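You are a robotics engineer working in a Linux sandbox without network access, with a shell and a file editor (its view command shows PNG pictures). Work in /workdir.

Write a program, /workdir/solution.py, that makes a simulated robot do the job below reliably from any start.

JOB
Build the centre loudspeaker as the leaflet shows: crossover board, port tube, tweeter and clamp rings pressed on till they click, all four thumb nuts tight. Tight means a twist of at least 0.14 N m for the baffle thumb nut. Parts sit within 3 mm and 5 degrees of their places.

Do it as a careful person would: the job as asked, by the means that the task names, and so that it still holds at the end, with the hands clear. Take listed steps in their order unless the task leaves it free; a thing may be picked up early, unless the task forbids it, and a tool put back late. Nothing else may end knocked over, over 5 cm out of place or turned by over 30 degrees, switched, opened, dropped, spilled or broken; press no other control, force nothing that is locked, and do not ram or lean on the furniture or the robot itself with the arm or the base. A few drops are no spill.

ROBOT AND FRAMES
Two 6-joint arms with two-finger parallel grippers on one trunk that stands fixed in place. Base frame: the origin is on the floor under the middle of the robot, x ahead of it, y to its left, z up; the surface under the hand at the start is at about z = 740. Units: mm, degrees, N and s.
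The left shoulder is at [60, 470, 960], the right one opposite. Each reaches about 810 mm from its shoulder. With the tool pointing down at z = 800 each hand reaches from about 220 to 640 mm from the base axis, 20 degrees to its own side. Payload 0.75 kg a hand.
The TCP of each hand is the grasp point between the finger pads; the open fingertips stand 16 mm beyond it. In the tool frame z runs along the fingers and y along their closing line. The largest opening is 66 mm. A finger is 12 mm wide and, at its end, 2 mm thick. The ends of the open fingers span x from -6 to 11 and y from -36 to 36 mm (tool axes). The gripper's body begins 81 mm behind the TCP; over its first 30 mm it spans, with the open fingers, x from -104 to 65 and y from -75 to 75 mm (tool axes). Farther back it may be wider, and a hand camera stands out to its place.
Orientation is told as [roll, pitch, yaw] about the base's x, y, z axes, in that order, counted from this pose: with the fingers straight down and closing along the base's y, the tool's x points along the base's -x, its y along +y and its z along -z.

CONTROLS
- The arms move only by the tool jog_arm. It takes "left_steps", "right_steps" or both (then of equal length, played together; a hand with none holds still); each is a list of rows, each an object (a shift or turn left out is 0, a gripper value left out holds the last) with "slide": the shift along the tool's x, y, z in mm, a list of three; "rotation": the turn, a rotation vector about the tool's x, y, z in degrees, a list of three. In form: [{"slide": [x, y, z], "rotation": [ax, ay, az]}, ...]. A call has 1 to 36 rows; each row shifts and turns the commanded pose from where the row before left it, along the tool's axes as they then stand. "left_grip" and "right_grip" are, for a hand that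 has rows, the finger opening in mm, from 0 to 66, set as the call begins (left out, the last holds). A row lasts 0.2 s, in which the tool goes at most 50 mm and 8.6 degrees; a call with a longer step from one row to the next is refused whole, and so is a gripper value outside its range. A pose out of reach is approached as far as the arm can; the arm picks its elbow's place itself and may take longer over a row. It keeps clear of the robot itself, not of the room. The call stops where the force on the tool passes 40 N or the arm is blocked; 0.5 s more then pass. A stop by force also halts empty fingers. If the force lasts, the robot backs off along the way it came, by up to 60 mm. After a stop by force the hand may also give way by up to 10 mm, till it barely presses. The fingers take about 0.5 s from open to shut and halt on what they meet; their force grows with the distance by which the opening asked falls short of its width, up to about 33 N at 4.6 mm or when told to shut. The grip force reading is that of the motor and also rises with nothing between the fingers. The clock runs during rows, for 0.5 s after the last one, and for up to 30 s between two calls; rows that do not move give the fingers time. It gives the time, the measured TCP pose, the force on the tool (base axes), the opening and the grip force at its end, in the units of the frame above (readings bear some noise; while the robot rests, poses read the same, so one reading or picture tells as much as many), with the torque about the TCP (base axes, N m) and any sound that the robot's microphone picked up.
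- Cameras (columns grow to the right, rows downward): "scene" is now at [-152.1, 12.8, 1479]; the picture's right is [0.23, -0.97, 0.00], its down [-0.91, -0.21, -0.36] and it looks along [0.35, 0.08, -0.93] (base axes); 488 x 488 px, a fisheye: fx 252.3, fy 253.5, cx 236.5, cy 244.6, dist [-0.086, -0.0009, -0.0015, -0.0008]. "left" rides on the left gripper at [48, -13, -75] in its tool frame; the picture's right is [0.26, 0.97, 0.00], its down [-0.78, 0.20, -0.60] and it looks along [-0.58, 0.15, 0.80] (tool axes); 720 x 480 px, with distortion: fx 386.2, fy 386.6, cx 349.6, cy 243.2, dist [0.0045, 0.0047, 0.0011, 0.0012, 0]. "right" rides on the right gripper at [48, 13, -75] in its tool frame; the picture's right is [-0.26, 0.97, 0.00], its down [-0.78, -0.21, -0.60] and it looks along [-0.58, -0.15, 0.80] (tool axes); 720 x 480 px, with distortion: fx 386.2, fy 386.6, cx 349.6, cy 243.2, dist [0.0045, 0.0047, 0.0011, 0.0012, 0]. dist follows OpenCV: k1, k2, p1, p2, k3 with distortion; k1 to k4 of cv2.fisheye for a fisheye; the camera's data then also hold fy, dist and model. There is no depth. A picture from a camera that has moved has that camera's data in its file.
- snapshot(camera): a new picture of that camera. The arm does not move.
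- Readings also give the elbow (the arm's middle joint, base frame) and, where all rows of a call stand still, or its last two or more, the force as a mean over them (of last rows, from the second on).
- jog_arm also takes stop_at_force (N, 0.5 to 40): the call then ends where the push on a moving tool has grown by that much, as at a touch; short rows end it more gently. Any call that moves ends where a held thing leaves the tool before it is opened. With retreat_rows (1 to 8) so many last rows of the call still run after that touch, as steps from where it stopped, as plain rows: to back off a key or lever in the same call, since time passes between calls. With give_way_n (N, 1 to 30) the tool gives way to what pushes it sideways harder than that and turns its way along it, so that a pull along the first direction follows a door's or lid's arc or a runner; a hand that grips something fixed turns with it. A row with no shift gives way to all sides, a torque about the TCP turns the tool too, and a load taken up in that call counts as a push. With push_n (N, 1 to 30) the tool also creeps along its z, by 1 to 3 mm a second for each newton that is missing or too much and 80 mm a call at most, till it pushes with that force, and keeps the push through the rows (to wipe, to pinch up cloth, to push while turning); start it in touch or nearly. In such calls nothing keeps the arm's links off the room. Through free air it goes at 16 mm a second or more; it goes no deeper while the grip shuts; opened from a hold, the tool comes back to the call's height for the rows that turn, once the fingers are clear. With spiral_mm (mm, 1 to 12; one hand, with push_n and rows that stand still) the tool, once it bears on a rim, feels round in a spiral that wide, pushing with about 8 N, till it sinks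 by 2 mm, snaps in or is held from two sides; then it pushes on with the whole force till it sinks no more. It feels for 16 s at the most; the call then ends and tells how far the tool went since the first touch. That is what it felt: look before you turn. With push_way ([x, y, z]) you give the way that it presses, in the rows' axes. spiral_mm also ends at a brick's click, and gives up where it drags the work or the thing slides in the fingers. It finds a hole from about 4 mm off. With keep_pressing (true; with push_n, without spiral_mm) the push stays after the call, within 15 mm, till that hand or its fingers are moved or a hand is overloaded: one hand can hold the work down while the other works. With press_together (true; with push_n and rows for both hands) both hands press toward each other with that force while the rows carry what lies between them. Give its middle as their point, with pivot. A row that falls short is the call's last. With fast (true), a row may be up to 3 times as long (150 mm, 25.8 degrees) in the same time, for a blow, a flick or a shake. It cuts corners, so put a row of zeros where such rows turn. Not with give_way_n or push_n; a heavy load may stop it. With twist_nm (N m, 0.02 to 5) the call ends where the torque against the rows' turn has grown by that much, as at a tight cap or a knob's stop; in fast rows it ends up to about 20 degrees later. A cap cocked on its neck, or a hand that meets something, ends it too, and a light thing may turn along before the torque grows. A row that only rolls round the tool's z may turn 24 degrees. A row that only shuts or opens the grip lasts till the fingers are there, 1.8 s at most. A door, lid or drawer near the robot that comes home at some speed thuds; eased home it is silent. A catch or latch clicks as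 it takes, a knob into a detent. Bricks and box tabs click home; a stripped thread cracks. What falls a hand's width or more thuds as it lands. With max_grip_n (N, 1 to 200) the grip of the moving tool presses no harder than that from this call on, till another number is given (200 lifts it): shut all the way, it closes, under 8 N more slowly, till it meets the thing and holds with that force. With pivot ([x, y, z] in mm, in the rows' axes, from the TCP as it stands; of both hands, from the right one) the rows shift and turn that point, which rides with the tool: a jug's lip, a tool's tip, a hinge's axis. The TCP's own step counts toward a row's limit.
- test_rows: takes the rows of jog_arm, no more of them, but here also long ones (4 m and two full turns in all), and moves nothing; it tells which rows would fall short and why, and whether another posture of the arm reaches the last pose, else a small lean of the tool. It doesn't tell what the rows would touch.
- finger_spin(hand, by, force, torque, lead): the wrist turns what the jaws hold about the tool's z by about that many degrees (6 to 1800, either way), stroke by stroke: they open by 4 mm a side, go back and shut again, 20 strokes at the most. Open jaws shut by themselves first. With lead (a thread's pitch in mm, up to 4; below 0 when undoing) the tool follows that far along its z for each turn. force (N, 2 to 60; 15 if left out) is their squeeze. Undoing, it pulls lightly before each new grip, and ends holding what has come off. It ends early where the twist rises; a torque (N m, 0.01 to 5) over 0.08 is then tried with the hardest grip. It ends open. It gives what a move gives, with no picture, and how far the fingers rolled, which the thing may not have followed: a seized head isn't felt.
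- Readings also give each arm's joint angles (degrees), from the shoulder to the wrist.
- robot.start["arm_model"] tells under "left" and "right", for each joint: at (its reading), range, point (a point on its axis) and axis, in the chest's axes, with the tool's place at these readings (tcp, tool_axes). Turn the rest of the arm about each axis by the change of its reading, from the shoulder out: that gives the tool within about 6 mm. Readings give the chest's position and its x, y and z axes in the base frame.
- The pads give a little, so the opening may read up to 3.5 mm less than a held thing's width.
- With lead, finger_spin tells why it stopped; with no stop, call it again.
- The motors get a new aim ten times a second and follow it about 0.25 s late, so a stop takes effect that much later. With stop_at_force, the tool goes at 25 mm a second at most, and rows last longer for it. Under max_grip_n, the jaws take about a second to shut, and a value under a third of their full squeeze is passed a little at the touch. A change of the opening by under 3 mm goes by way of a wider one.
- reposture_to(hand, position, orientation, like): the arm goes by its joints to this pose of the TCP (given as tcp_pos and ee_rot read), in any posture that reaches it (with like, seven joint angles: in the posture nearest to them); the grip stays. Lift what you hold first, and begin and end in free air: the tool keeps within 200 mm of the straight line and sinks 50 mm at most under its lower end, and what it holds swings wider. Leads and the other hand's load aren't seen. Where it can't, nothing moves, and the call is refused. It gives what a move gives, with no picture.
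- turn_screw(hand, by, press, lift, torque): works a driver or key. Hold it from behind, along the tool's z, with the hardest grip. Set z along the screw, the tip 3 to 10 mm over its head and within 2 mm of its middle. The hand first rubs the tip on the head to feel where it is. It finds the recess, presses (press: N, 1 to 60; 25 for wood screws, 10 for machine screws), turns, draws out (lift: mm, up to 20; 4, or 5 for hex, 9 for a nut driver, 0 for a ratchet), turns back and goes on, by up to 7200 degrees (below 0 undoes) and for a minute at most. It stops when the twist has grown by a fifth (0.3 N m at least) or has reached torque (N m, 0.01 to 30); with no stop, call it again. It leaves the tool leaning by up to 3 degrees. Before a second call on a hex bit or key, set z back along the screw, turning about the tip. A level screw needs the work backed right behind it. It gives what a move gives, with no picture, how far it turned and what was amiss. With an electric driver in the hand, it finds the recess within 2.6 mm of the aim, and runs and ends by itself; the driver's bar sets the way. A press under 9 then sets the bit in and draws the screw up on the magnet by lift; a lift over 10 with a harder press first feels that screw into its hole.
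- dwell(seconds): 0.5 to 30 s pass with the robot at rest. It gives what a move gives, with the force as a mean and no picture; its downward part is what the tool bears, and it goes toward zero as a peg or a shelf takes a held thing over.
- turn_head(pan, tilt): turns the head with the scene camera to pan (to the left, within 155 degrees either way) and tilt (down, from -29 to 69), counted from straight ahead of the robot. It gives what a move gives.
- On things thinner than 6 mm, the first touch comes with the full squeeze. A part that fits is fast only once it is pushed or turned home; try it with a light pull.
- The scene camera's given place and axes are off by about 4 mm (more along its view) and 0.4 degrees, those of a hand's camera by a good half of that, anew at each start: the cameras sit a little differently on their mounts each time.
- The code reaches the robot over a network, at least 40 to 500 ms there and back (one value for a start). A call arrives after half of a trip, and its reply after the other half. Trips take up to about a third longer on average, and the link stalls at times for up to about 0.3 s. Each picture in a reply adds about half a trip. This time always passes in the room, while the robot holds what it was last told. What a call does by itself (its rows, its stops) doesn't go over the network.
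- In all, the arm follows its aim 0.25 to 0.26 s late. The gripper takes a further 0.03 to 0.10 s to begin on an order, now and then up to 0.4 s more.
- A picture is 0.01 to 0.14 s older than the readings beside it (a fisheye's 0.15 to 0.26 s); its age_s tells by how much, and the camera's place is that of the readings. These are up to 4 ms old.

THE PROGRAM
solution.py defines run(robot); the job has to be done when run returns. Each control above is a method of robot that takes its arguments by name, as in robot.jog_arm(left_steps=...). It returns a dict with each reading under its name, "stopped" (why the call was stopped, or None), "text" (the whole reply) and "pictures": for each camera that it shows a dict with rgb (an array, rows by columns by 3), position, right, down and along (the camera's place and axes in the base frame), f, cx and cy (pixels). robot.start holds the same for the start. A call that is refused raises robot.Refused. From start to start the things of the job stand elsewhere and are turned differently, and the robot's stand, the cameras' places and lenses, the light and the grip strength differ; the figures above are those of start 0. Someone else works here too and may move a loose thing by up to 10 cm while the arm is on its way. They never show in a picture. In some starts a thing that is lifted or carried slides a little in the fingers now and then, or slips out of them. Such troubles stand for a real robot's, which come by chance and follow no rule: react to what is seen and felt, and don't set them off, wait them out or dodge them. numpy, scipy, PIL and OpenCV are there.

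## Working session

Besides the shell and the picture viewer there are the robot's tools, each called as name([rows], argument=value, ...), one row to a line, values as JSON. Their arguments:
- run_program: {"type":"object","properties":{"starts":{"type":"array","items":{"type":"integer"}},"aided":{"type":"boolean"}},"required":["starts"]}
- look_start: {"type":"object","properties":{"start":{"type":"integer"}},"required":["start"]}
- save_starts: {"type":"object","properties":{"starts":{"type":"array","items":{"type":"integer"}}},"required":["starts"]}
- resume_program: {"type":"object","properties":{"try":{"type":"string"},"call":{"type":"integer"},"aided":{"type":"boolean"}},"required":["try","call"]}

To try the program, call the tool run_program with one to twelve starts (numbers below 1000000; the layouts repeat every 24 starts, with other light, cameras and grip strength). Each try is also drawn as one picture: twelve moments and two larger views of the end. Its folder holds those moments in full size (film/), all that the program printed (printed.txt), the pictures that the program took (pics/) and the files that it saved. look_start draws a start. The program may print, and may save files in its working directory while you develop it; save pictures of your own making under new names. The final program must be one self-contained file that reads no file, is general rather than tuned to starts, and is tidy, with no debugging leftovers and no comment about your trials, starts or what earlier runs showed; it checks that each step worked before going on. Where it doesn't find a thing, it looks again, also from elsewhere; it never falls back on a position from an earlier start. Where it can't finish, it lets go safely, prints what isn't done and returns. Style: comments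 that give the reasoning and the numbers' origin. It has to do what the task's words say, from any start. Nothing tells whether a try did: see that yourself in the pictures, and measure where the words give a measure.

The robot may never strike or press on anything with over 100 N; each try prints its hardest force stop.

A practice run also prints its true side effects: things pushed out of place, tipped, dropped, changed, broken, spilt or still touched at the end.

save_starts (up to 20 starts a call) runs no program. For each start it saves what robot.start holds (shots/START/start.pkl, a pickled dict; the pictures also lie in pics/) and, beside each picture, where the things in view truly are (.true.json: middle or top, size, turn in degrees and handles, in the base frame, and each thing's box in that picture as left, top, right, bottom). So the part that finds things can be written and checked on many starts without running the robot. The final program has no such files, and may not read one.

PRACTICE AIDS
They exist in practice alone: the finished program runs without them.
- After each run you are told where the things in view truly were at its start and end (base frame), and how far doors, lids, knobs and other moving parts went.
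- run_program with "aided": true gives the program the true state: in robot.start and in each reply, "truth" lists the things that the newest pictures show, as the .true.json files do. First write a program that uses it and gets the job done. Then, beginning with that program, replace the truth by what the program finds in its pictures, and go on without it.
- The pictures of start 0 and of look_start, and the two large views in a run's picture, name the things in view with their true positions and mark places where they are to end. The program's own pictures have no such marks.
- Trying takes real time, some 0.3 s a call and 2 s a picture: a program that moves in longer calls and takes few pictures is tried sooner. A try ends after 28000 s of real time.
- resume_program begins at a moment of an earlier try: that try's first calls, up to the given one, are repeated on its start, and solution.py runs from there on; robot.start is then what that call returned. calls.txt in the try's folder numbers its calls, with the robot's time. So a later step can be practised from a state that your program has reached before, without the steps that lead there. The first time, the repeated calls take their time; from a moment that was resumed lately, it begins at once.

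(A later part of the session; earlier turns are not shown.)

```bash
cd /workdir; cat src/f_parts.py src/g_calibration.py src/h_world.py
```

```text
# ----------------------------------------------------------------------------
# The things of the job, each with its origin in the middle of its underside.
# The sizes are measured from calibrated hand-camera pictures of the parts.
# ----------------------------------------------------------------------------

TABLE = 740.0
RIM = 74.9  # the height of the cabinet's walls
FLOOR = 9.5  # and that of its floor
STUDS = grid((-134.2, 134.2), (-44.1, 44.1))
STUD_TOP = 96.0
FRONT = RIM + 9.0  # the height of the baffle's face
# The baffle's openings along its middle: x and radius.
PORT_HOLE, TWEETER_HOLE = (-104.1, 13.15), (14.0, 16.15)
WOOFER_HOLES = (-46.0, 23.6), (74.0, 23.6)
TRAY_FLOOR = 6.0
BAFFLE_POSTS = 18.0  # the height at which the baffle lies in its tray
NESTS = (85, 78, 22), (85, -10, 22), (85, -88, 16.5), (-5, -88, 19.5)


def cabinet_shape():
    """The open cabinet; its x points away from the terminals."""
    shape = Shape(4.0)
    shape.rectangle((-145, 145), (-54.9, 54.9), RIM, step=8)
    shape.rectangle((-136.4, 136.4), (-46.25, 46.25), RIM, step=6)
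    shape.box((-145, 145), (-55, 55), (0, FLOOR))
    shape.box((-157, -145), (-18, 18), (24, 36))  # terminals
    for sign in (-1, 1):
        shape.box((-145, 145), (sign * 46.25, sign * 54.9), (0, RIM))
        shape.box((sign * 136.4, sign * 145), (-54.9, 54.9), (0, RIM))
        for x in (-83.1, -67.0):  # rails
            shape.box((x - 3.1, x + 3.1), (sign * 42, sign * 46.25), (10, 71), DARK)
        for x in (5, 55):  # posts
            shape.circle((x, sign * 20, 14.4), 4.5, PALE)
    for x in (-58.5, -11.5, 71.5, 118.5):  # ribs
        shape.box((x - 2.2, x + 2.2), (-46.25, 46.25), (10, 13.9), DARK)
    for stud in STUDS:
        shape.cone(stud, (RIM + 6, STUD_TOP - 1.5), 2.9, ANY)
        shape.circle((*stud, STUD_TOP), 2.1, facing=1)
        signs = np.r_[np.sign(stud), 1]
        inner, outer = signs * (125.3, 35.25, RIM), signs * (136.4, 46.25, 0)
        shape.box(*zip(inner, outer))  # corner block
        shape.line(inner, (outer[0], inner[1], RIM), -signs * EY)
        shape.line(inner, (inner[0], outer[1], RIM), -signs * EX)
    return shape


def rim_shape():
    """The cabinet as the head sees it: a bright rim round shaded walls."""
    shape = Shape(8.0)
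    shape.rectangle((-136, 136), (-46, 46), RIM, DARK)
    shape.rectangle((-145, 145), (-55, 55), RIM, LIGHT)
    shape.rectangle((-145, 145), (-55, 55), 0, DARK)
    shape.box((-145, 145), (-55, 55), (0, RIM - 1))
    return shape


def tray_shape(x, y, nests=()):
    shape = Shape(8.0)
    for *centre, radius in nests:
        shape.cone(centre, (TRAY_FLOOR, 13), radius)
    shape.rectangle((-x, x), (-y, y), 8, GREY)
    shape.box((-x, x), (-y, y), (0, TRAY_FLOOR))
    for sign in (-1, 1):
        shape.box((sign * (x - 3), sign * x), (-y, y), (0, 8))
        shape.box((-x, x), (sign * (y - 3), sign * y), (0, 8))
    return shape


def edge_shape():
    """The bench's front edge, against the darker floor."""
    shape = Shape(10.0)
    shape.line((0, -300, 0), (0, 300, 0), -EX, LIGHT)
    return shape


def leaflet_shape():
    """The leaflet on its stand, leaning back along x from its bottom edge."""
    shape = Shape(10.0)
    corners = [(0, -210, 3), (0, 210, 3), (120, 210, 262), (120, -210, 262)]
    for n, outward in enumerate((-EZ, EY, EZ, -EY)):
        shape.line(corners[n], corners[(n + 1) % 4], outward, PALE)
    for part in np.arange(10) / 10:
        shape.box((120 * part + 13, 190), (-209, 209), (0, 262 * part + 26))
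    return shape


def baffle_shape(top):
    """A plate with the baffle's holes: the baffle, or the cabinet under it."""
    shape = Shape(2.0)
    shape.box((-145, 145), (-55, 55), (0, top), DARK, 6)
    for x, radius in (PORT_HOLE, TWEETER_HOLE, *WOOFER_HOLES):
        shape.circle((x, 0, top), radius)
    for stud in STUDS:
        if top == FRONT:
            shape.cone(stud, (FRONT + 1, STUD_TOP - 1.5), 2.9, ANY)
            shape.circle((*stud, STUD_TOP), 2.1, facing=1)
        else:
            shape.circle((*stud, top), 3.5)
    return shape


def board_shape():
    shape = Shape(2.0)
    shape.box((-31.1, 31.1), (-26.1, 26.1), (0, 1.4), GREEN, 3)
    for hole in ((25, 20), (25, -20), (-25, -20)):
        shape.circle((*hole, 1.4), 2.4, np.negative(GREEN))
    shape.cone((-4, -4), (1.4, 22), 13.5)  # coil
    shape.circle((-4, -4, 22), 14.05, PALE)
    shape.box((19.2, 27), (-11, 11), (1.4, 8.7))  # resistor
    shape.rectangle((19.2, 27), (-11, 11), 8.7, PALE)
    shape.box((-16, 8), (15, 24), (1.4, 10.5))  # capacitor
    return shape


def brace_shape():
    """A frame round a window, with its corners cut off."""
    shape = Shape(2.5)
    shape.rectangle((-4, 4), (-42, 42), 64)
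    for sign in (-1, 1):
        post, bar = sign * 26.4, 32 + sign * 16.5
        shape.box((-4, 4), (post, sign * 45.5), (3.5, 60.5))
        shape.box((-4, 4), (-42, 42), (bar, 32 + sign * 32))
        for x in (-4, 4):
            shape.line((x, sign * 45.5, 8), (x, sign * 45.5, 60.5),
                       (np.sign(x), sign, 0), corner=True)
            shape.line((x, post, 15.5), (x, post, 48.5), -sign * EY)
            shape.line((x, -post, bar), (x, post, bar), -sign * EZ)
    return shape


def pad_shape():
    shape = Shape(3.0)
    shape.box((-19.8, 19.8), (-43.9, 43.9), (0.5, 21.6), ANY, 8)
    shape.rectangle((-19.8, 19.8), (-43.9, 43.9), 21.6)
    return shape


def round_shape(drums, circles=()):
    """A turned part: drums (heights, radii, colour), circles (z, radius, colour)."""
    shape = Shape(min(2.0, np.max(drums[-1][1]) / 8))
    for drum in drums:
        shape.drum(*drum)
    for z, radius, colour in circles:
        shape.circle((0, 0, z), radius, colour)
    return shape


def hollow_shape(drums, circles, depth):
    """A turned part whose top lets one see that far into it."""
    shape = round_shape(drums, circles)
    centre, (low, high), radii = shape.cones.pop()
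    shape.cone(centre, (low, high - depth), radii)
    return shape


class Kind:
    """A sort of part: how it looks, how it is taken and where it belongs.

    paint    bounds on brightness, green over red and blue over red, each as a
             multiple of the bench's wood, that hold at the points of face
    grip     where the fingertips close on it, and width its thickness there
    seats    its places in the cabinet's frame
    entry    how far above its seat it first meets the rim that guides it
    crown    the radius at which its top is pressed, if it is a part that clicks
    period   the turn about z after which it looks the same; 0 if it is round
    tips     the turns about y by which it can lie tipped over
    """

    def __init__(self, name, shape, grip, width, seats, entry, crown=None, period=0,
                 body=None, paint=((0, 9),) * 3, face=None, flat_sided=False, tips=()):
        self.name, self.shape, self.body = name, shape, body or shape
        self.grip, self.width = np.array(grip, float), width
        self.seats, self.entry, self.crown = [shift(*seat) for seat in seats], entry, crown
        self.period, self.flat_sided, self.tips = period, flat_sided, tips
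        self.top = self.body.bounds[1][2]
        self.size = np.ptp(self.body.bounds, axis=0).max()
        self.paint = np.array(paint, float).T
        self.face = np.array([grip] if face is None else face, float)


def round_kind(name, drums, circles, depth=0.0, **rest):
    return Kind(name, hollow_shape(drums, circles, depth), body=round_shape(drums),
                width=2 * drums[-1][1], **rest)


def around(radius, z, step=60):
    return [apply(rz(angle), (radius, 0, z)) for angle in range(0, 360, step)]


CABINET = cabinet_shape()
CLOSED_CABINET = baffle_shape(FRONT)
BOARD = Kind("crossover board", board_shape(), grip=(-4, -4, 12.5), width=27.5,
             seats=[(30, 0, 14.4)], entry=4.5, crown=9, period=360,
             paint=((0.3, 1.1), (1.27, 9), (0, 9)),
             face=[(-26, -8, 1), (-26, 18, 1), (15, 19, 1), (15, -20, 1), (-12, -23, 1)])
BRACE = Kind("window brace", brace_shape(), grip=(0, 0, 52), width=8,
             seats=[(-75, 0, FLOOR)], entry=65, period=180, flat_sided=True,
             paint=((0.3, 1.2), (0, 1), (0, 0.97)), face=grid([0], span(-38, 38, 16), [60]))
PAD = Kind("felt pad", pad_shape(), grip=(0, 0, 11), width=40,
           seats=[(-35, 0, FLOOR), (95, 0, FLOOR)], entry=65, period=180, flat_sided=True,
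           paint=((0.5, 1.15), (1.07, 1.26), (1.3, 9)),
           face=grid((-11, 11), (-32, 0, 32), [22]))
# The baffle is taken by the web between two openings, near its middle.
BAFFLE = Kind("baffle", baffle_shape(9.0), grip=(-12.25, 0, -3), width=22.5,
              seats=[(0, 0, RIM)], entry=STUD_TOP - RIM, period=360, flat_sided=True)
NUT = round_kind(
    "thumb nut", [((0, 4.7), 7.0, ANY), ((4.7, 13.5), 10.0, ANY)],
    [(0, 3.8, DULL), (14, 3.8, DULL), (14, 9.5, ANY)], grip=(0, 0, 3.5),
    seats=[(*stud, FRONT) for stud in STUDS[[0, 3, 1, 2]]], entry=STUD_TOP - FRONT,
    paint=((0.25, 9), (0, 9), (0, 0.87)), face=around(6, 11), tips=(53, 90, 180))
TWEETER = round_kind(
    "tweeter", [((1, 14), 15.3, DARK), ((14, 24.7), 19.3, ANY)],
    [(24.9, 14.0, ANY), (21, 9.4, DARK)], 5, grip=(0, 0, 13),
    seats=[(TWEETER_HOLE[0], 0, FRONT - 16)], entry=16, crown=16.5,
    paint=((0, 0.65), (0, 1.3), (1.15, 9)), face=around(4, 22), tips=(72, 180))
TUBE = round_kind(
    "port tube", [((1.5, 46), 12.5, DARK), ((46, 54), 17.0, DARK)],
    [(54, 11.0, DARK)], grip=(0, 0, 42),
    seats=[(PORT_HOLE[0], 0, FRONT - 46)], entry=46, crown=14,
    paint=((0, 0.65), (0, 1.3), (1.15, 9)), face=around(10, 50), tips=(85, 180))
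WOOFER = round_kind(
    "woofer", [((0, 16), 15.9, ANY), ((16, 34), (15.5, 23), DARK), ((34, 42), 27.0, DARK)],
    [(39.7, 19.5, YELLOW)], 3, grip=(0, 0, 32),
    seats=[(x, 0, FRONT - 34) for x, _ in WOOFER_HOLES], entry=34,
    paint=((0.5, 9), (0.88, 9), (0, 0.8)), face=around(13, 37), tips=(72, 180))
RING = round_kind(
    "clamp ring", [((0, 12), 29.7, ANY)], [(12, 23.75, DARK)], grip=(0, 0, 3),
    seats=[(x, 0, FRONT) for x, _ in WOOFER_HOLES], entry=8, crown=26.7,
    paint=((0.9, 9), (0, 9), (1.15, 9)), face=around(26.5, 12), tips=(90, 180))
KINDS = BOARD, BRACE, PAD, BAFFLE, NUT, TWEETER, TUBE, WOOFER, RING  # the leaflet's order


# ----------------------------------------------------------------------------
# Calibration: where the hands truly are, learnt from pictures of the cabinet.
# ----------------------------------------------------------------------------

# How far each joint, and last the camera, may sit from where it is said to:
# standard deviations of a shift and a turn. The joints' zeros account for the
# 2 to 6 degrees that the task names, the rest for its "some millimetres".
LINK_SPREAD = np.array([[3.5, 3.5, 1.0, 0.25, 0.30, 0.90],
                        [0.3, 0.4, 0.3, 0.06, 0.25, 0.05],
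                        [0.4, 0.4, 0.7, 0.05, 0.30, 0.05],
                        [0.4, 0.4, 0.5, 0.05, 0.05, 2.70],
                        [0.3, 0.3, 0.5, 0.05, 1.30, 0.05],
                        [0.4, 0.3, 0.5, 0.08, 0.05, 1.90],
                        [1.7, 1.7, 1.7, 0.17, 0.17, 0.17]])
# What this model leaves unexplained in any one picture: flex, and readings.
SIGHTING_SPREAD = np.array([0.15, 0.15, 0.15, 0.05, 0.05, 0.05])


class Calibration:
    """Least-squares estimate of both arms' errors and of landmarks' places.

    A landmark is a thing that lies level and still at a known height.
    """

    def __init__(self, mounts):
        self.mounts = mounts
        self.errors = {side: np.zeros_like(LINK_SPREAD) for side in SIDES}
        self.landmarks = []
        self.sightings = []
        self.doubt = np.diag(np.tile(LINK_SPREAD.ravel(), 2) ** 2)

    def frames(self, side, joints):
        *frames, tool = links(side, joints, self.errors[side])
        return frames + [tool @ self.mounts[side] @ motion(self.errors[side][6])]

    def camera(self, side, joints):
        return self.frames(side, joints)[-1]

    def slopes(self, side, joints, point):
        """How the errors move something at a point that rides on the camera."""
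        own = np.hstack([lever(point - frame[:3, 3]) @ both_axes(frame)
                         for frame in self.frames(side, joints)])
        return np.hstack([own * (other == side) for other in SIDES])

    def spread(self, side, joints, point):
        """Covariance of where a thing at a point will seem to be."""
        slopes = self.slopes(side, joints, point)
        return slopes @ self.doubt[:slopes.shape[1], :slopes.shape[1]] @ slopes.T

    def new_landmark(self, pose):
        self.landmarks.append(pose)
        return len(self.landmarks) - 1

    def add(self, landmark, view, fit):
        doubt = np.linalg.inv(fit.sureness + 1e-4 * np.eye(6))
        sureness = np.linalg.inv(doubt + np.diag(SIGHTING_SPREAD ** 2))
        self.sightings.append((landmark, view.side, view.joints,
                               inv(view.camera) @ fit.pose, sureness))
        for leeway in (1e6, 1e6, 400.0, 100.0, 100.0):
            self.improve(leeway)

    def improve(self, leeway):
        """One Gauss-Newton step; sightings that miss by more count for less."""
        size = 2 * LINK_SPREAD.size
        errors = np.r_[np.ravel(list(self.errors.values())),
                       np.zeros(3 * len(self.landmarks))]
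        matrix = np.diag(np.r_[np.tile(LINK_SPREAD.ravel(), 2),
                               np.full(len(errors) - size, 30.0)] ** -2)
        pull = -matrix @ errors
        for landmark, side, joints, seen, sureness in self.sightings:
            pose = self.camera(side, joints) @ seen
            miss = difference(self.landmarks[landmark], pose)
            slopes = np.zeros((6, len(errors)))
            slopes[:, :size] = self.slopes(side, joints, pose[:3, 3])
            slopes[[0, 1, 5], size + 3 * landmark + np.arange(3)] = -1
            weight = sureness / (1 + miss @ sureness @ miss / leeway)
            matrix += slopes.T @ weight @ slopes
            pull += slopes.T @ weight @ miss
        self.doubt = np.linalg.inv(matrix)
        step = self.doubt @ pull
        for side, change in zip(SIDES, step[:size].reshape(2, -1, 6)):
            self.errors[side] += change
        self.landmarks = [moved(pose, (x, y, 0, 0, 0, yaw)) for pose, (x, y, yaw)
                          in zip(self.landmarks, step[size:].reshape(-1, 3))]


# ----------------------------------------------------------------------------
# What is known to be on the bench, and finding the parts in pictures.
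# ----------------------------------------------------------------------------

CELL = 56.0  # the bench is searched in squares of this size


class Trouble(Exception):
    """Something went wrong that another try may put right."""


class Stuck(Exception):
    """The job cannot go on."""


class Askew(Trouble):
    """A part is in the fingers, but not as it should be."""


class Lost(Trouble):
    """A part is not where it was believed to be."""

    def __init__(self, part, how):
        super().__init__(f"the {part.name} {how}")
        self.part = part


class Thing:
    def __init__(self, name, shape, pose):
        self.name = name
        self.shape = shape
        self.pose = pose
        self.seat = None  # its pose in the cabinet's frame, once it is fitted

    @property
    def middle(self):
        return apply(self.pose, np.mean(self.shape.bounds, 0))

    def distance(self, points, within=40.0):
        """The least distance of the points from the thing, up to a limit."""
        local = apply(inv(self.pose), points)
        low, high = self.shape.bounds
        local = local[((local > low - within) & (local < high + within)).all(1)]
        return min(self.shape.distance(local).min(), within) if len(local) else within

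    def outside(self, points):
        """How far points lie outside the box round the thing, seen from above."""
        frame = levelled(self.pose)
        corners = apply(inv(frame) @ self.pose, grid(*zip(*self.shape.bounds)))
        local = apply(inv(frame), points)
        return np.maximum(corners.min(0) - local, local - corners.max(0))[..., :2].max(-1)


class Part(Thing):
    def __init__(self, kind, pose):
        super().__init__(kind.name, kind.body, pose)
        self.kind = kind
        self.origin = pose  # where it was last taken from

    @property
    def upright(self):
        return tilt_of(self.pose) < 25


class World:
    def __init__(self):
        self.things = []
        self.trays = []
        self.cabinet = None
        self.edge = None  # a pose on the bench's front edge, x pointing inward

    def parts(self, kind=None):
        return [thing for thing in self.things
                if isinstance(thing, Part) and kind in (None, thing.kind)]

    def loose(self, kind=None):
        return [part for part in self.parts(kind) if part.seat is None]

    def fitted(self, kind=None):
        return [part for part in self.parts(kind) if part.seat is not None]

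    def clearance(self, points, but=(), within=40.0):
        """The least distance of the points from the table and the things."""
        return min([points[:, 2].min() - TABLE, within]
                   + [thing.distance(points, within) for thing in self.things
                      if thing not in but])

    def cover(self, *but):
        """The things that may hide another one, as View takes them."""
        return [(thing.shape, thing.pose) for thing in self.things
                if thing not in but and thing not in self.trays]

    def ground(self, places):
        """The points on which parts would rest at some places."""
        points = np.c_[np.asarray(places)[:, :2], np.full(len(places), TABLE)]
        for tray in self.trays:
            points[tray.outside(points) < 0, 2] += TRAY_FLOOR
        points[self.cabinet.outside(points) < -4, 2] += FRONT if self.fitted(BAFFLE) else FLOOR
        return points

    def inboard(self, points):
        """How far points lie from the bench's front edge."""
        return apply(inv(self.edge), points)[..., 0]

    def cells(self, centre=(520, -20), radius=640):
        """The squares round a place, by default all that a hand can reach."""
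        steps = np.arange(-(radius // CELL), radius // CELL + 1) * CELL
        cells = self.ground(centre[:2] + grid(steps, steps))
        return cells[(norm(cells[:, :2] - centre[:2]) <= radius)
                     & (self.inboard(cells) > -CELL / 2) & (distances(cells).min(0) < 810)]

    def guesses(self, kind, views, cells, tips, by_colour):
        """Likely poses of a kind of part in some cells, the likeliest first."""
        stances = [rz(yaw) @ lying(kind, tip) for tip in tips
                   for yaw in range(0, kind.period or (360 if tip % 180 else 1),
                                    30 if tip else 10)]
        spots = grid(*[span(-CELL / 2, CELL / 2, 3)] * 2)
        cover, found = self.cover(), []
        corners = (cells[:, None] + grid(*[(-CELL * 0.8, 0, CELL * 0.8)] * 2, [kind.top]))
        details = np.array([view.detail(corners.reshape(-1, 3), cover).reshape(-1, 9)
                            for view in views])
        for cell, detail in zip(cells, (details.mean(2) * (details > 0).mean(2) ** 2).T):
            places = self.ground(cell[:2] + spots)
            steps = np.c_[places - cell, np.zeros((len(spots), 3))]
            looks = 2 * (self.inboard(places) < 0)
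            for view in (views[n] for n in np.argsort(-detail)[:6] if detail[n]):
                # Each place is judged in the two best pictures that show it.
                open_to_view = (looks < 2) & view.shows(places + EZ * kind.top * 0.7, cover)
                looks += open_to_view
                for stance in stances * bool(open_to_view.any()):
                    pose, some = shift(*cell) @ stance, steps[open_to_view]
                    if by_colour:
                        some = some[view.painted(
                            apply(pose, kind.face) + some[:, None, :3],
                            kind.paint).mean(1) > 0.55]
                    if len(some):
                        scores = view.rank(kind.shape, pose, some, blur=1.3, most=90,
                                           full=0.025)
                        found.append((scores.max(), moved(pose, some[scores.argmax()])))
        poses = []
        for _, pose in sorted(found, key=lambda guess: -guess[0]):
            if all(norm(pose[:3, 3] - other[:3, 3]) > 12
                   or abs(tilt_of(pose) - tilt_of(other)) > 10 for other in poses):
                poses.append(pose)
            if len(poses) == (4 + 2 * len(kind.seats)) * len(tips):
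                break
        return poses

    def sightings(self, kind, views, cells, tips=(0,), by_colour=True):
        """Fits of what may be parts of a kind, the best first."""
        return sorted((fit_in_all(views, kind.shape, pose, leeway(kind, pose, 2.5),
                                  self.cover())
                       for pose in self.guesses(kind, views, cells, tips, by_colour)),
                      key=lambda fit: -fit.share)


def lying(kind, tip):
    """The pose of a part that is tipped by an angle and rests on the origin."""
    middle = apply(ry(tip), EZ * kind.top / 2)
    lowest = apply(ry(tip), kind.body.samples[:, :3])[:, 2].min() if tip else 0
    return shift(-middle[0], 0, -lowest) @ ry(tip)


def leeway(kind, pose, aside, height=0.7, tilt=0.2):
    """How far a part may be from a pose; a round one's own turn is no matter."""
    turns = kind.period or 20 < tilt_of(pose) < 160
    return aside, aside, height, tilt, tilt, 2 * aside if turns else 0.01


def placed(places, points):
    """Points of a thing for many of its places (x, y, yaw) at once."""
    points = np.asarray(points, float)
    flat = (places[:, :1] + 1j * places[:, 1:2] + np.exp(1j * np.radians(places[:, 2:]))
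            * (points[:, 0] + 1j * points[:, 1]))
    return np.stack([flat.real, flat.imag, np.full(flat.shape, TABLE)], -1)


def place_of(pose):
    return np.array([*pose[:2, 3], heading(pose[:, 0])])


def pose_of(place):
    return flat_pose(*place[:2], TABLE, place[2])
```

```bash
cd /workdir; cat src/i_arm.py src/j_grasps.py
```

```text
# ----------------------------------------------------------------------------
# One arm. Poses here are the true ones of the fingers, not the readings.
# ----------------------------------------------------------------------------

# The joints' ranges, less a margin. The elbow and the wrist stay bent: near a
# straight one, friction alone reads as a force that stops the arm.
JOINT_RANGE = np.array([(-120, 120), (-60, 69.5), (34, 158), (-120, 120),
                        (14, 123), (-172, 172)]).T
REACH = 580.0  # of the wrist from the shoulder; the elbow is then at 45 degrees
CRUISE = TABLE + STUD_TOP + 40  # the height at which all on the bench is cleared
ROW = np.array([45.0, 8.0])  # a row's shift and turn, just inside the limits
STIFFNESS = np.array([1.9, 3.6, 6.5, 1.0, 3.5, 0.2])  # of the joints, in N m a degree


def dead_band(joints):
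    """How far the command runs ahead of each joint, turning down and up.

    The figures come from stepping each joint to and fro. The shoulder's
    friction and sag grow with the moment of the arm's weight.
    """
    out = norm(links("left", joints)[4][:2, 3] - shoulder("left")[:2]) / REACH
    return (np.array([-0.19, -1.7 - 1.35 * out ** 2, -0.68, -0.15, -0.05, -0.14]),
            np.array([0.19, 0.15 - 0.3 * out ** 2, -0.2, 0.15, 0.12, 0.14]))


class Arm:
    def __init__(self, robot, side, calibration, world):
        self.robot = robot
        self.side = side
        self.calibration = calibration
        self.world = world
        self.mount = calibration.mounts[side]  # the camera, seen from the fingers
        self.load = None  # the thing in the fingers
        self.hold = None  # and its pose in the tool's frame
        self.sample = View(robot.start["pictures"][side])  # its lens and its tints
        self.clicked = False  # whether the last sound of a catch was it taking
        self.take(robot.start)
        self.relax()

    # -- Readings --

    def take(self, reply):
        self.joints = inverse(self.side, read_pose(self.side, reply))
        self.gap = reply[self.side + "_finger_gap"]
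        self.force = np.array(reply[self.side + "_force"])
        if reply.get("stopped"):
            self.relax()
        self.twist = -read_pose(self.side, reply)[:3, 2] @ reply[self.side + "_moment"]
        for sound in re.findall("click|snap|pop", str(reply.get("heard"))):
            self.clicked = sound != "pop"
        if self.load:
            self.load.pose = self.pose() @ self.hold
            if self.gap < EMPTY:
                part, self.load = self.load, None
                raise Lost(part, "slipped out of the fingers")
        return reply

    def relax(self):
        """Tell where the command is after a stop, from the joints' torques."""
        torques = -np.degrees(jacobian(self.side, self.joints)[:3].T @ self.force) / 1000
        down, up = dead_band(self.joints)
        lead = (down + up) / 2
        for n in (1, 2):
            # Friction bears up to 2 N m; within it, play makes a joint softer.
            excess = torques[n] - 2.0
            lead[n] = up[n] + excess / STIFFNESS[n] / (1 if excess > 0 else 0.7)
        self.aim = self.joints + lead

    def pose(self, joints=None):
        joints = self.joints if joints is None else joints
        return self.calibration.camera(self.side, joints) @ inv(self.mount)

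    def look(self):
        """A picture from the hand camera, with its calibrated pose."""
        view = View(self.robot.snapshot(camera=self.side)["pictures"][self.side])
        self.joints = inverse(self.side,
                              view.given @ inv(self.calibration.mounts[self.side]))
        view.side, view.joints, view.wood = self.side, self.joints, self.sample.wood
        view.camera = self.calibration.camera(self.side, self.joints)
        view.free = clear_of_fingers(view, self.mount, self.gap)
        return view

    def find_fingers(self, views):
        """Learn where the camera sits from the open fingers in its pictures."""
        mount = self.calibration.mounts[self.side] @ motion(
            self.calibration.errors[self.side][6])
        shifts = []
        for view in views:
            view = copy.copy(view)
            view.camera, view.free = mount, np.ones_like(view.free)
            fit = view.locate(finger_shape(self.gap), np.eye(4),
                              (1.5, 1.5, 1.5, 0.01, 0.01, 0.01))
            if fit.good(0.7):
                shifts.append(fit.pose[:3, 3])
        if shifts:
            self.mount = shift(*-np.median(shifts, axis=0)) @ mount
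        self.sample.free = clear_of_fingers(self.sample, self.mount, OPEN)

    def preview(self, pose):
        """A view that tells what the open hand would have in sight from a pose."""
        self.sample.camera = pose @ self.mount
        return self.sample

    # -- Planning --

    def solve(self, pose):
        """The joint readings at which the fingers truly have a pose."""
        asked = pose
        for _ in range(4):
            joints = inverse(self.side, asked)
            asked = pose @ inv(self.pose(joints)) @ forward(self.side, joints)
        return inverse(self.side, asked)

    def stretch(self, pose):
        return norm(pose[:3, 3] - HAND * pose[:3, 2] - shoulder(self.side))

    def reaches(self, pose, reach=REACH):
        """Whether a pose is in reach, with some room for corrections."""
        if self.stretch(pose) > reach:
            return False

        def spare(joints):
            return np.minimum(joints - JOINT_RANGE[0], JOINT_RANGE[1] - joints)

        # Only near a limit is it worth reckoning with this arm's own errors.
        rough = (spare(inverse(self.side, pose)) / (3, 3, 3, 12, 8, 12)).min()
        return rough > 1 or rough > -0.5 and bool(
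            (spare(self.solve(pose)) > (1, 1, 1, 5, 2, 5)).all())

    def effort(self, pose):
        """A cost that grows as the arm stretches and the wrist twists."""
        joints = inverse(self.side, pose)
        return (max(self.stretch(pose) - 500, 0) / 40) ** 2 + abs(joints[3]) / 40 \
            + (joints[5] / 130) ** 2

    def points(self, pose, gap=None, margin=0.0):
        """Points on the gripper at a pose, and on what it holds."""
        points = gripper_points(self.side, round(self.gap if gap is None else gap), margin)
        if self.load and gap is None:
            points = np.vstack([points,
                                apply(self.hold, self.load.shape.samples[:, :3])])
        return apply(pose, points)

    def raised(self, pose, by):
        """The pose higher up, and drawn in as far as the reach demands."""
        pose = shift(z=by) @ pose
        wrist = pose[:3, 3] - HAND * pose[:3, 2] - shoulder(self.side)
        excess = norm(wrist[:2]) - np.sqrt((REACH + 6) ** 2 - wrist[2] ** 2)
        return shift(*-unit(wrist[:2]) * max(excess, 0)) @ pose

    def backed(self, pose, by):
        """The pose drawn back along the fingers."""
        return self.raised(pose @ shift(z=-by), 0)

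    def line(self, start, goal, step=15.0):
        """Joints along a straight line between two poses."""
        change = difference(goal, start)
        count = int(max(norm(change[:3]), 3 * norm(change[3:])) / step) + 1
        return [self.solve(moved(start, change * (n + 1) / count))
                for n in range(count)]

    def sweep(self, start, goal):
        """Joints that turn evenly from start to goal, a row apart."""
        count = int(np.abs(goal - start).max() / ROW[1]) + 1
        while True:
            path = np.linspace(start, goal, count + 1)
            poses = [forward(self.side, joints) for joints in path]
            most = max((norm(difference(*pair).reshape(2, 3)) / ROW).max()
                       for pair in zip(poses, poses[1:]))
            if most < 0.95:
                return list(path[1:])
            count = int(count * most / 0.95) + 1

    def route(self, goal):
        """A way to a pose that keeps clear of all that is on the bench."""
        def clearance(path):
            return min(self.world.clearance(self.points(self.pose(joints)),
                                            (self.load,)) for joints in path)

        start, end = self.pose(), self.solve(goal)
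        direct = self.sweep(self.joints, end)
        if clearance(np.linspace(self.joints, end, 2 * len(direct) + 1)) > 25:
            return direct
        routes = []
        for extra, fold in ((0, 0), (40, 0), (40, 25), (90, 45)):
            up, over = (self.raised(pose, max(
                CRUISE + extra - self.points(pose)[:, 2].min(), 0))
                for pose in (start, goal))
            ends = self.solve(up), self.solve(over)
            middle = np.mean(ends, 0) + fold * np.array([0, -0.8, 1, 0, -0.2, 0])
            across = self.sweep(ends[0], middle) + self.sweep(middle, ends[1])
            routes.append((clearance(across), self.line(start, up, 35) + across
                           + self.line(over, goal, 25)))
            if routes[-1][0] > 22:
                break
        room, path = max(routes, key=lambda route: route[0])
        if room < 8:
            raise Trouble(f"the {self.side} hand has no free way")
        return path

    # -- Moving --

    def jog(self, aims, grip=None, rest=0, **options):
        """Send the command through some joint values, then rest some rows."""
        rows, reply = [], None
        last = forward(self.side, self.aim)
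        for aim in aims:
            aim = np.clip(aim, *JOINT_RANGE)
            change = difference(forward(self.side, aim), last)
            count = int((norm(change.reshape(2, 3)) / ROW).max()) + 1
            for _ in range(count):
                step = both_axes(last).T @ change / count
                rows.append({"slide": step[:3].tolist(), "rotation": step[3:].tolist()})
                last = moved(last, change / count)
            self.aim = aim
        rows += [{}] * rest
        if grip is not None:
            options[self.side + "_grip"] = float(grip)
        for first in range(0, len(rows), 36):
            options[self.side + "_steps"] = rows[first:first + 36]
            reply = self.take(self.robot.jog_arm(**options))
            if reply["stopped"]:
                break
        return reply

    def follow(self, path, push=None, touching=False, **options):
        """Move through joint values, leading each joint by its dead band.

        With push, the joints' springs are also wound up by the torques that
        press straight down with that many newtons.
        """
        aims, before = [], self.joints
        resting = np.clip(self.aim - before, *dead_band(before))[1]
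        for joints in path:
            down, up = dead_band(joints)
            change = joints - before
            lead = down + (up - down) * np.clip(0.5 + change / 0.15, 0, 1)
            # The shoulder's band is wide: it is not crossed for a trifle.
            if push is not None or change[1] > 0.03:
                resting = up[1]
            elif change[1] < -0.2:
                resting = down[1]
            lead[1] = resting
            if push:
                lead -= push * np.degrees(jacobian(self.side, joints)[2]) / 1000 / STIFFNESS
            aims.append(joints + lead)
            before = joints
        reply = self.jog(aims, **options)
        if not touching and push is None and not reply["stopped"]:
            # The command wanders by about half a millimetre a call. In free
            # air, the miss tells where it has got to.
            self.aim = self.joints + np.clip(
                self.aim - self.joints + 0.4 * (self.joints - before), down - 0.4, up + 0.4)
        return reply

    def roll(self, angle, step, grip, **options):
        """Set the fingers, then turn the wrist's last joint alone."""
        count = int(abs(angle) / step) + 1
        options[self.side + "_grip"] = float(grip)
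        options[self.side + "_steps"] = [{}] * 4 + [{"rotation": [0, 0, angle / count]}] * count
        self.aim = self.aim - np.eye(6)[5] * SIDES[self.side] * angle
        return self.take(self.robot.jog_arm(**options))

    def roll_left(self, way=1):
        """How far the wrist can still roll, clockwise or the other way."""
        return JOINT_RANGE[1, 5] - 6 + way * SIDES[self.side] * self.joints[5]

    def grip(self, opening):
        return self.jog([], grip=np.clip(opening, 0, OPEN), rest=1)

    def ease(self):
        """Unwind the joints' springs, so that the hand presses on nothing."""
        self.jog([self.joints + np.mean(dead_band(self.joints), axis=0)])

    def travel(self, goal, **options):
        """Go to a pose in free air."""
        for _ in range(3):
            reply = self.follow(self.route(goal), rest=1, **options)
            if not reply["stopped"]:
                return
        raise Trouble(f"the {self.side} arm was stopped: {reply['stopped']}")

    def glide(self, goal, step=8.0, **options):
        """Go to a pose near by on a straight line."""
        return self.follow(self.line(self.pose(), goal, step), **options)

    def miss(self, goal, point=TIP):
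        """The step by which a point of the tool is short of its goal."""
        return difference(goal @ shift(*point), self.pose() @ shift(*point))

    def creep(self, goal, backs, way=EZ):
        """Near a pose in ever shorter steps, each making good the last one's miss."""
        for back in backs:
            self.glide(shift(*way * back) @ goal)

    def park(self):
        """Go out of the other arm's way and out of the head's view."""
        self.travel(flat_pose(300, 540 * SIDES[self.side], 1040) @ DOWN)

    def facing(self, target, yaw, tilt, distance, pixel=(350, 140)):
        """The pose that shows a point at a pixel, in the gap of the fingers.

        The fingers lean away from the shoulder by tilt.
        """
        out = heading(np.subtract(target, shoulder(self.side)))
        pose = rz(out) @ ry(-tilt) @ rz(yaw) @ DOWN
        ray = unit([(pixel[0] - 350) / 386, (pixel[1] - 243) / 386, 1])
        return shift(*(target - apply(pose @ self.mount, ray * distance))) @ pose


# ----------------------------------------------------------------------------
# Ways to hold a part. Leaning the hand about its closing line adds reach.
# ----------------------------------------------------------------------------

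# Beyond about 50 degrees the hand camera or its bracket meets the bench.
LEANS = (0, 10, -10, 20, -20, 30, -30, 38, -38, 44, -44, 50, -50)
# How far the fingers open beyond the part, the room that they then keep from
# other things, and the cost of having to do with so little.
ROOM_TO_TAKE = ((22, 5.0, 0.0), (13, 3.0, 1.5), (9, 1.0, 5.0))
ROOM_TO_LEAVE = ((9, 4.0, 0.0), (6, 2.0, 1.0), (4, 0.5, 3.0))

Grasp = collections.namedtuple("Grasp", "cost arm tool gap")


def leaning(lean, along=0.0):
    """The tool's pose that has its fingertips at the origin, or along beside it."""
    # A leaning finger reaches deepest with one corner, so that is what counts.
    return ry(lean) @ DOWN @ shift(*-TIP - EX * (np.clip(-lean / 8, -3.3, 3.3) + along))


def upright_grasp(kind, yaw, lean):
    """The tool's pose in the frame of a part that stands upright."""
    # Long parts are taken off centre, to bring their near end into view.
    return shift(*kind.grip) @ rz(yaw) @ leaning(lean, -9 * (kind in (BRACE, PAD)))


def judge(arm, part, tool, rooms, cost):
    """The grasp with the most room that a tool pose allows, if it allows any."""
    for spare, margin, extra in rooms:
        gap = min(part.kind.width + spare, OPEN)
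        if arm.world.clearance(arm.points(tool, gap, margin), (part,), 2) > 0:
            blind = not arm.preview(tool @ shift(z=-45)).shows(
                apply(tool, [TIP]), arm.world.cover(part))[0]
            return Grasp(cost + extra + 8 * blind, arm, tool, gap)
    return None


def grasps(arms, part, pose, rooms, leans=LEANS):
    """For each way to hold an upright part at a pose, the cheapest grasp.

    The ways are keyed so that a part taken by one can be put down by the
    grasp with the same key at another pose.
    """
    kind, options = part.kind, []
    yaws = (90, 270) if kind.flat_sided else range(0, 360, 15)
    for arm, yaw, lean in itertools.product(arms, yaws, leans):
        tool = pose @ upright_grasp(kind, yaw, lean)
        if arm.reaches(tool):
            key = arm.side, lean, kind.period and yaw % kind.period
            # Leaning toward the camera's side shows the part too much edge on.
            cost = arm.effort(tool) + abs(lean) / 8 + max(-lean, 0) / 10
            options.append((cost, key, arm, tool))
    best = {}
    for cost, key, arm, tool in sorted(options, key=lambda option: option[0]):
        if key not in best or cost < best[key].cost:
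            grasp = judge(arm, part, tool, rooms, cost)
            if grasp and (key not in best or grasp.cost < best[key].cost):
                best[key] = grasp
    return best


def tipped_grasps(arms, part, pose):
    """The grasps that close along the axis about which a part has tipped over."""
    middle = apply(pose, EZ * np.mean(part.shape.cones[-1][1]))  # of its widest drum
    middle[2] = max(middle[2], arms[0].world.ground([middle])[0, 2] + 7)
    found = []
    for arm, yaw, lean in itertools.product(arms, (-90, 90), LEANS):
        tool = (flat_pose(*middle, heading(pose[:, 1]) + yaw) @ ry(lean) @ DOWN
                @ shift(*3 * EZ - TIP))
        if arm.reaches(tool):
            found.append(judge(arm, part, tool, ROOM_TO_TAKE,
                               arm.effort(tool) + (lean / 20) ** 2))
    return [grasp for grasp in found if grasp]


def best_pair(takes, leaves):
    """The cheapest pair of grasps that hold the part in the same way."""
    return min(((takes[key], leaves[key]) for key in takes if key in leaves),
               key=lambda pair: pair[0].cost + pair[1].cost, default=None)
```

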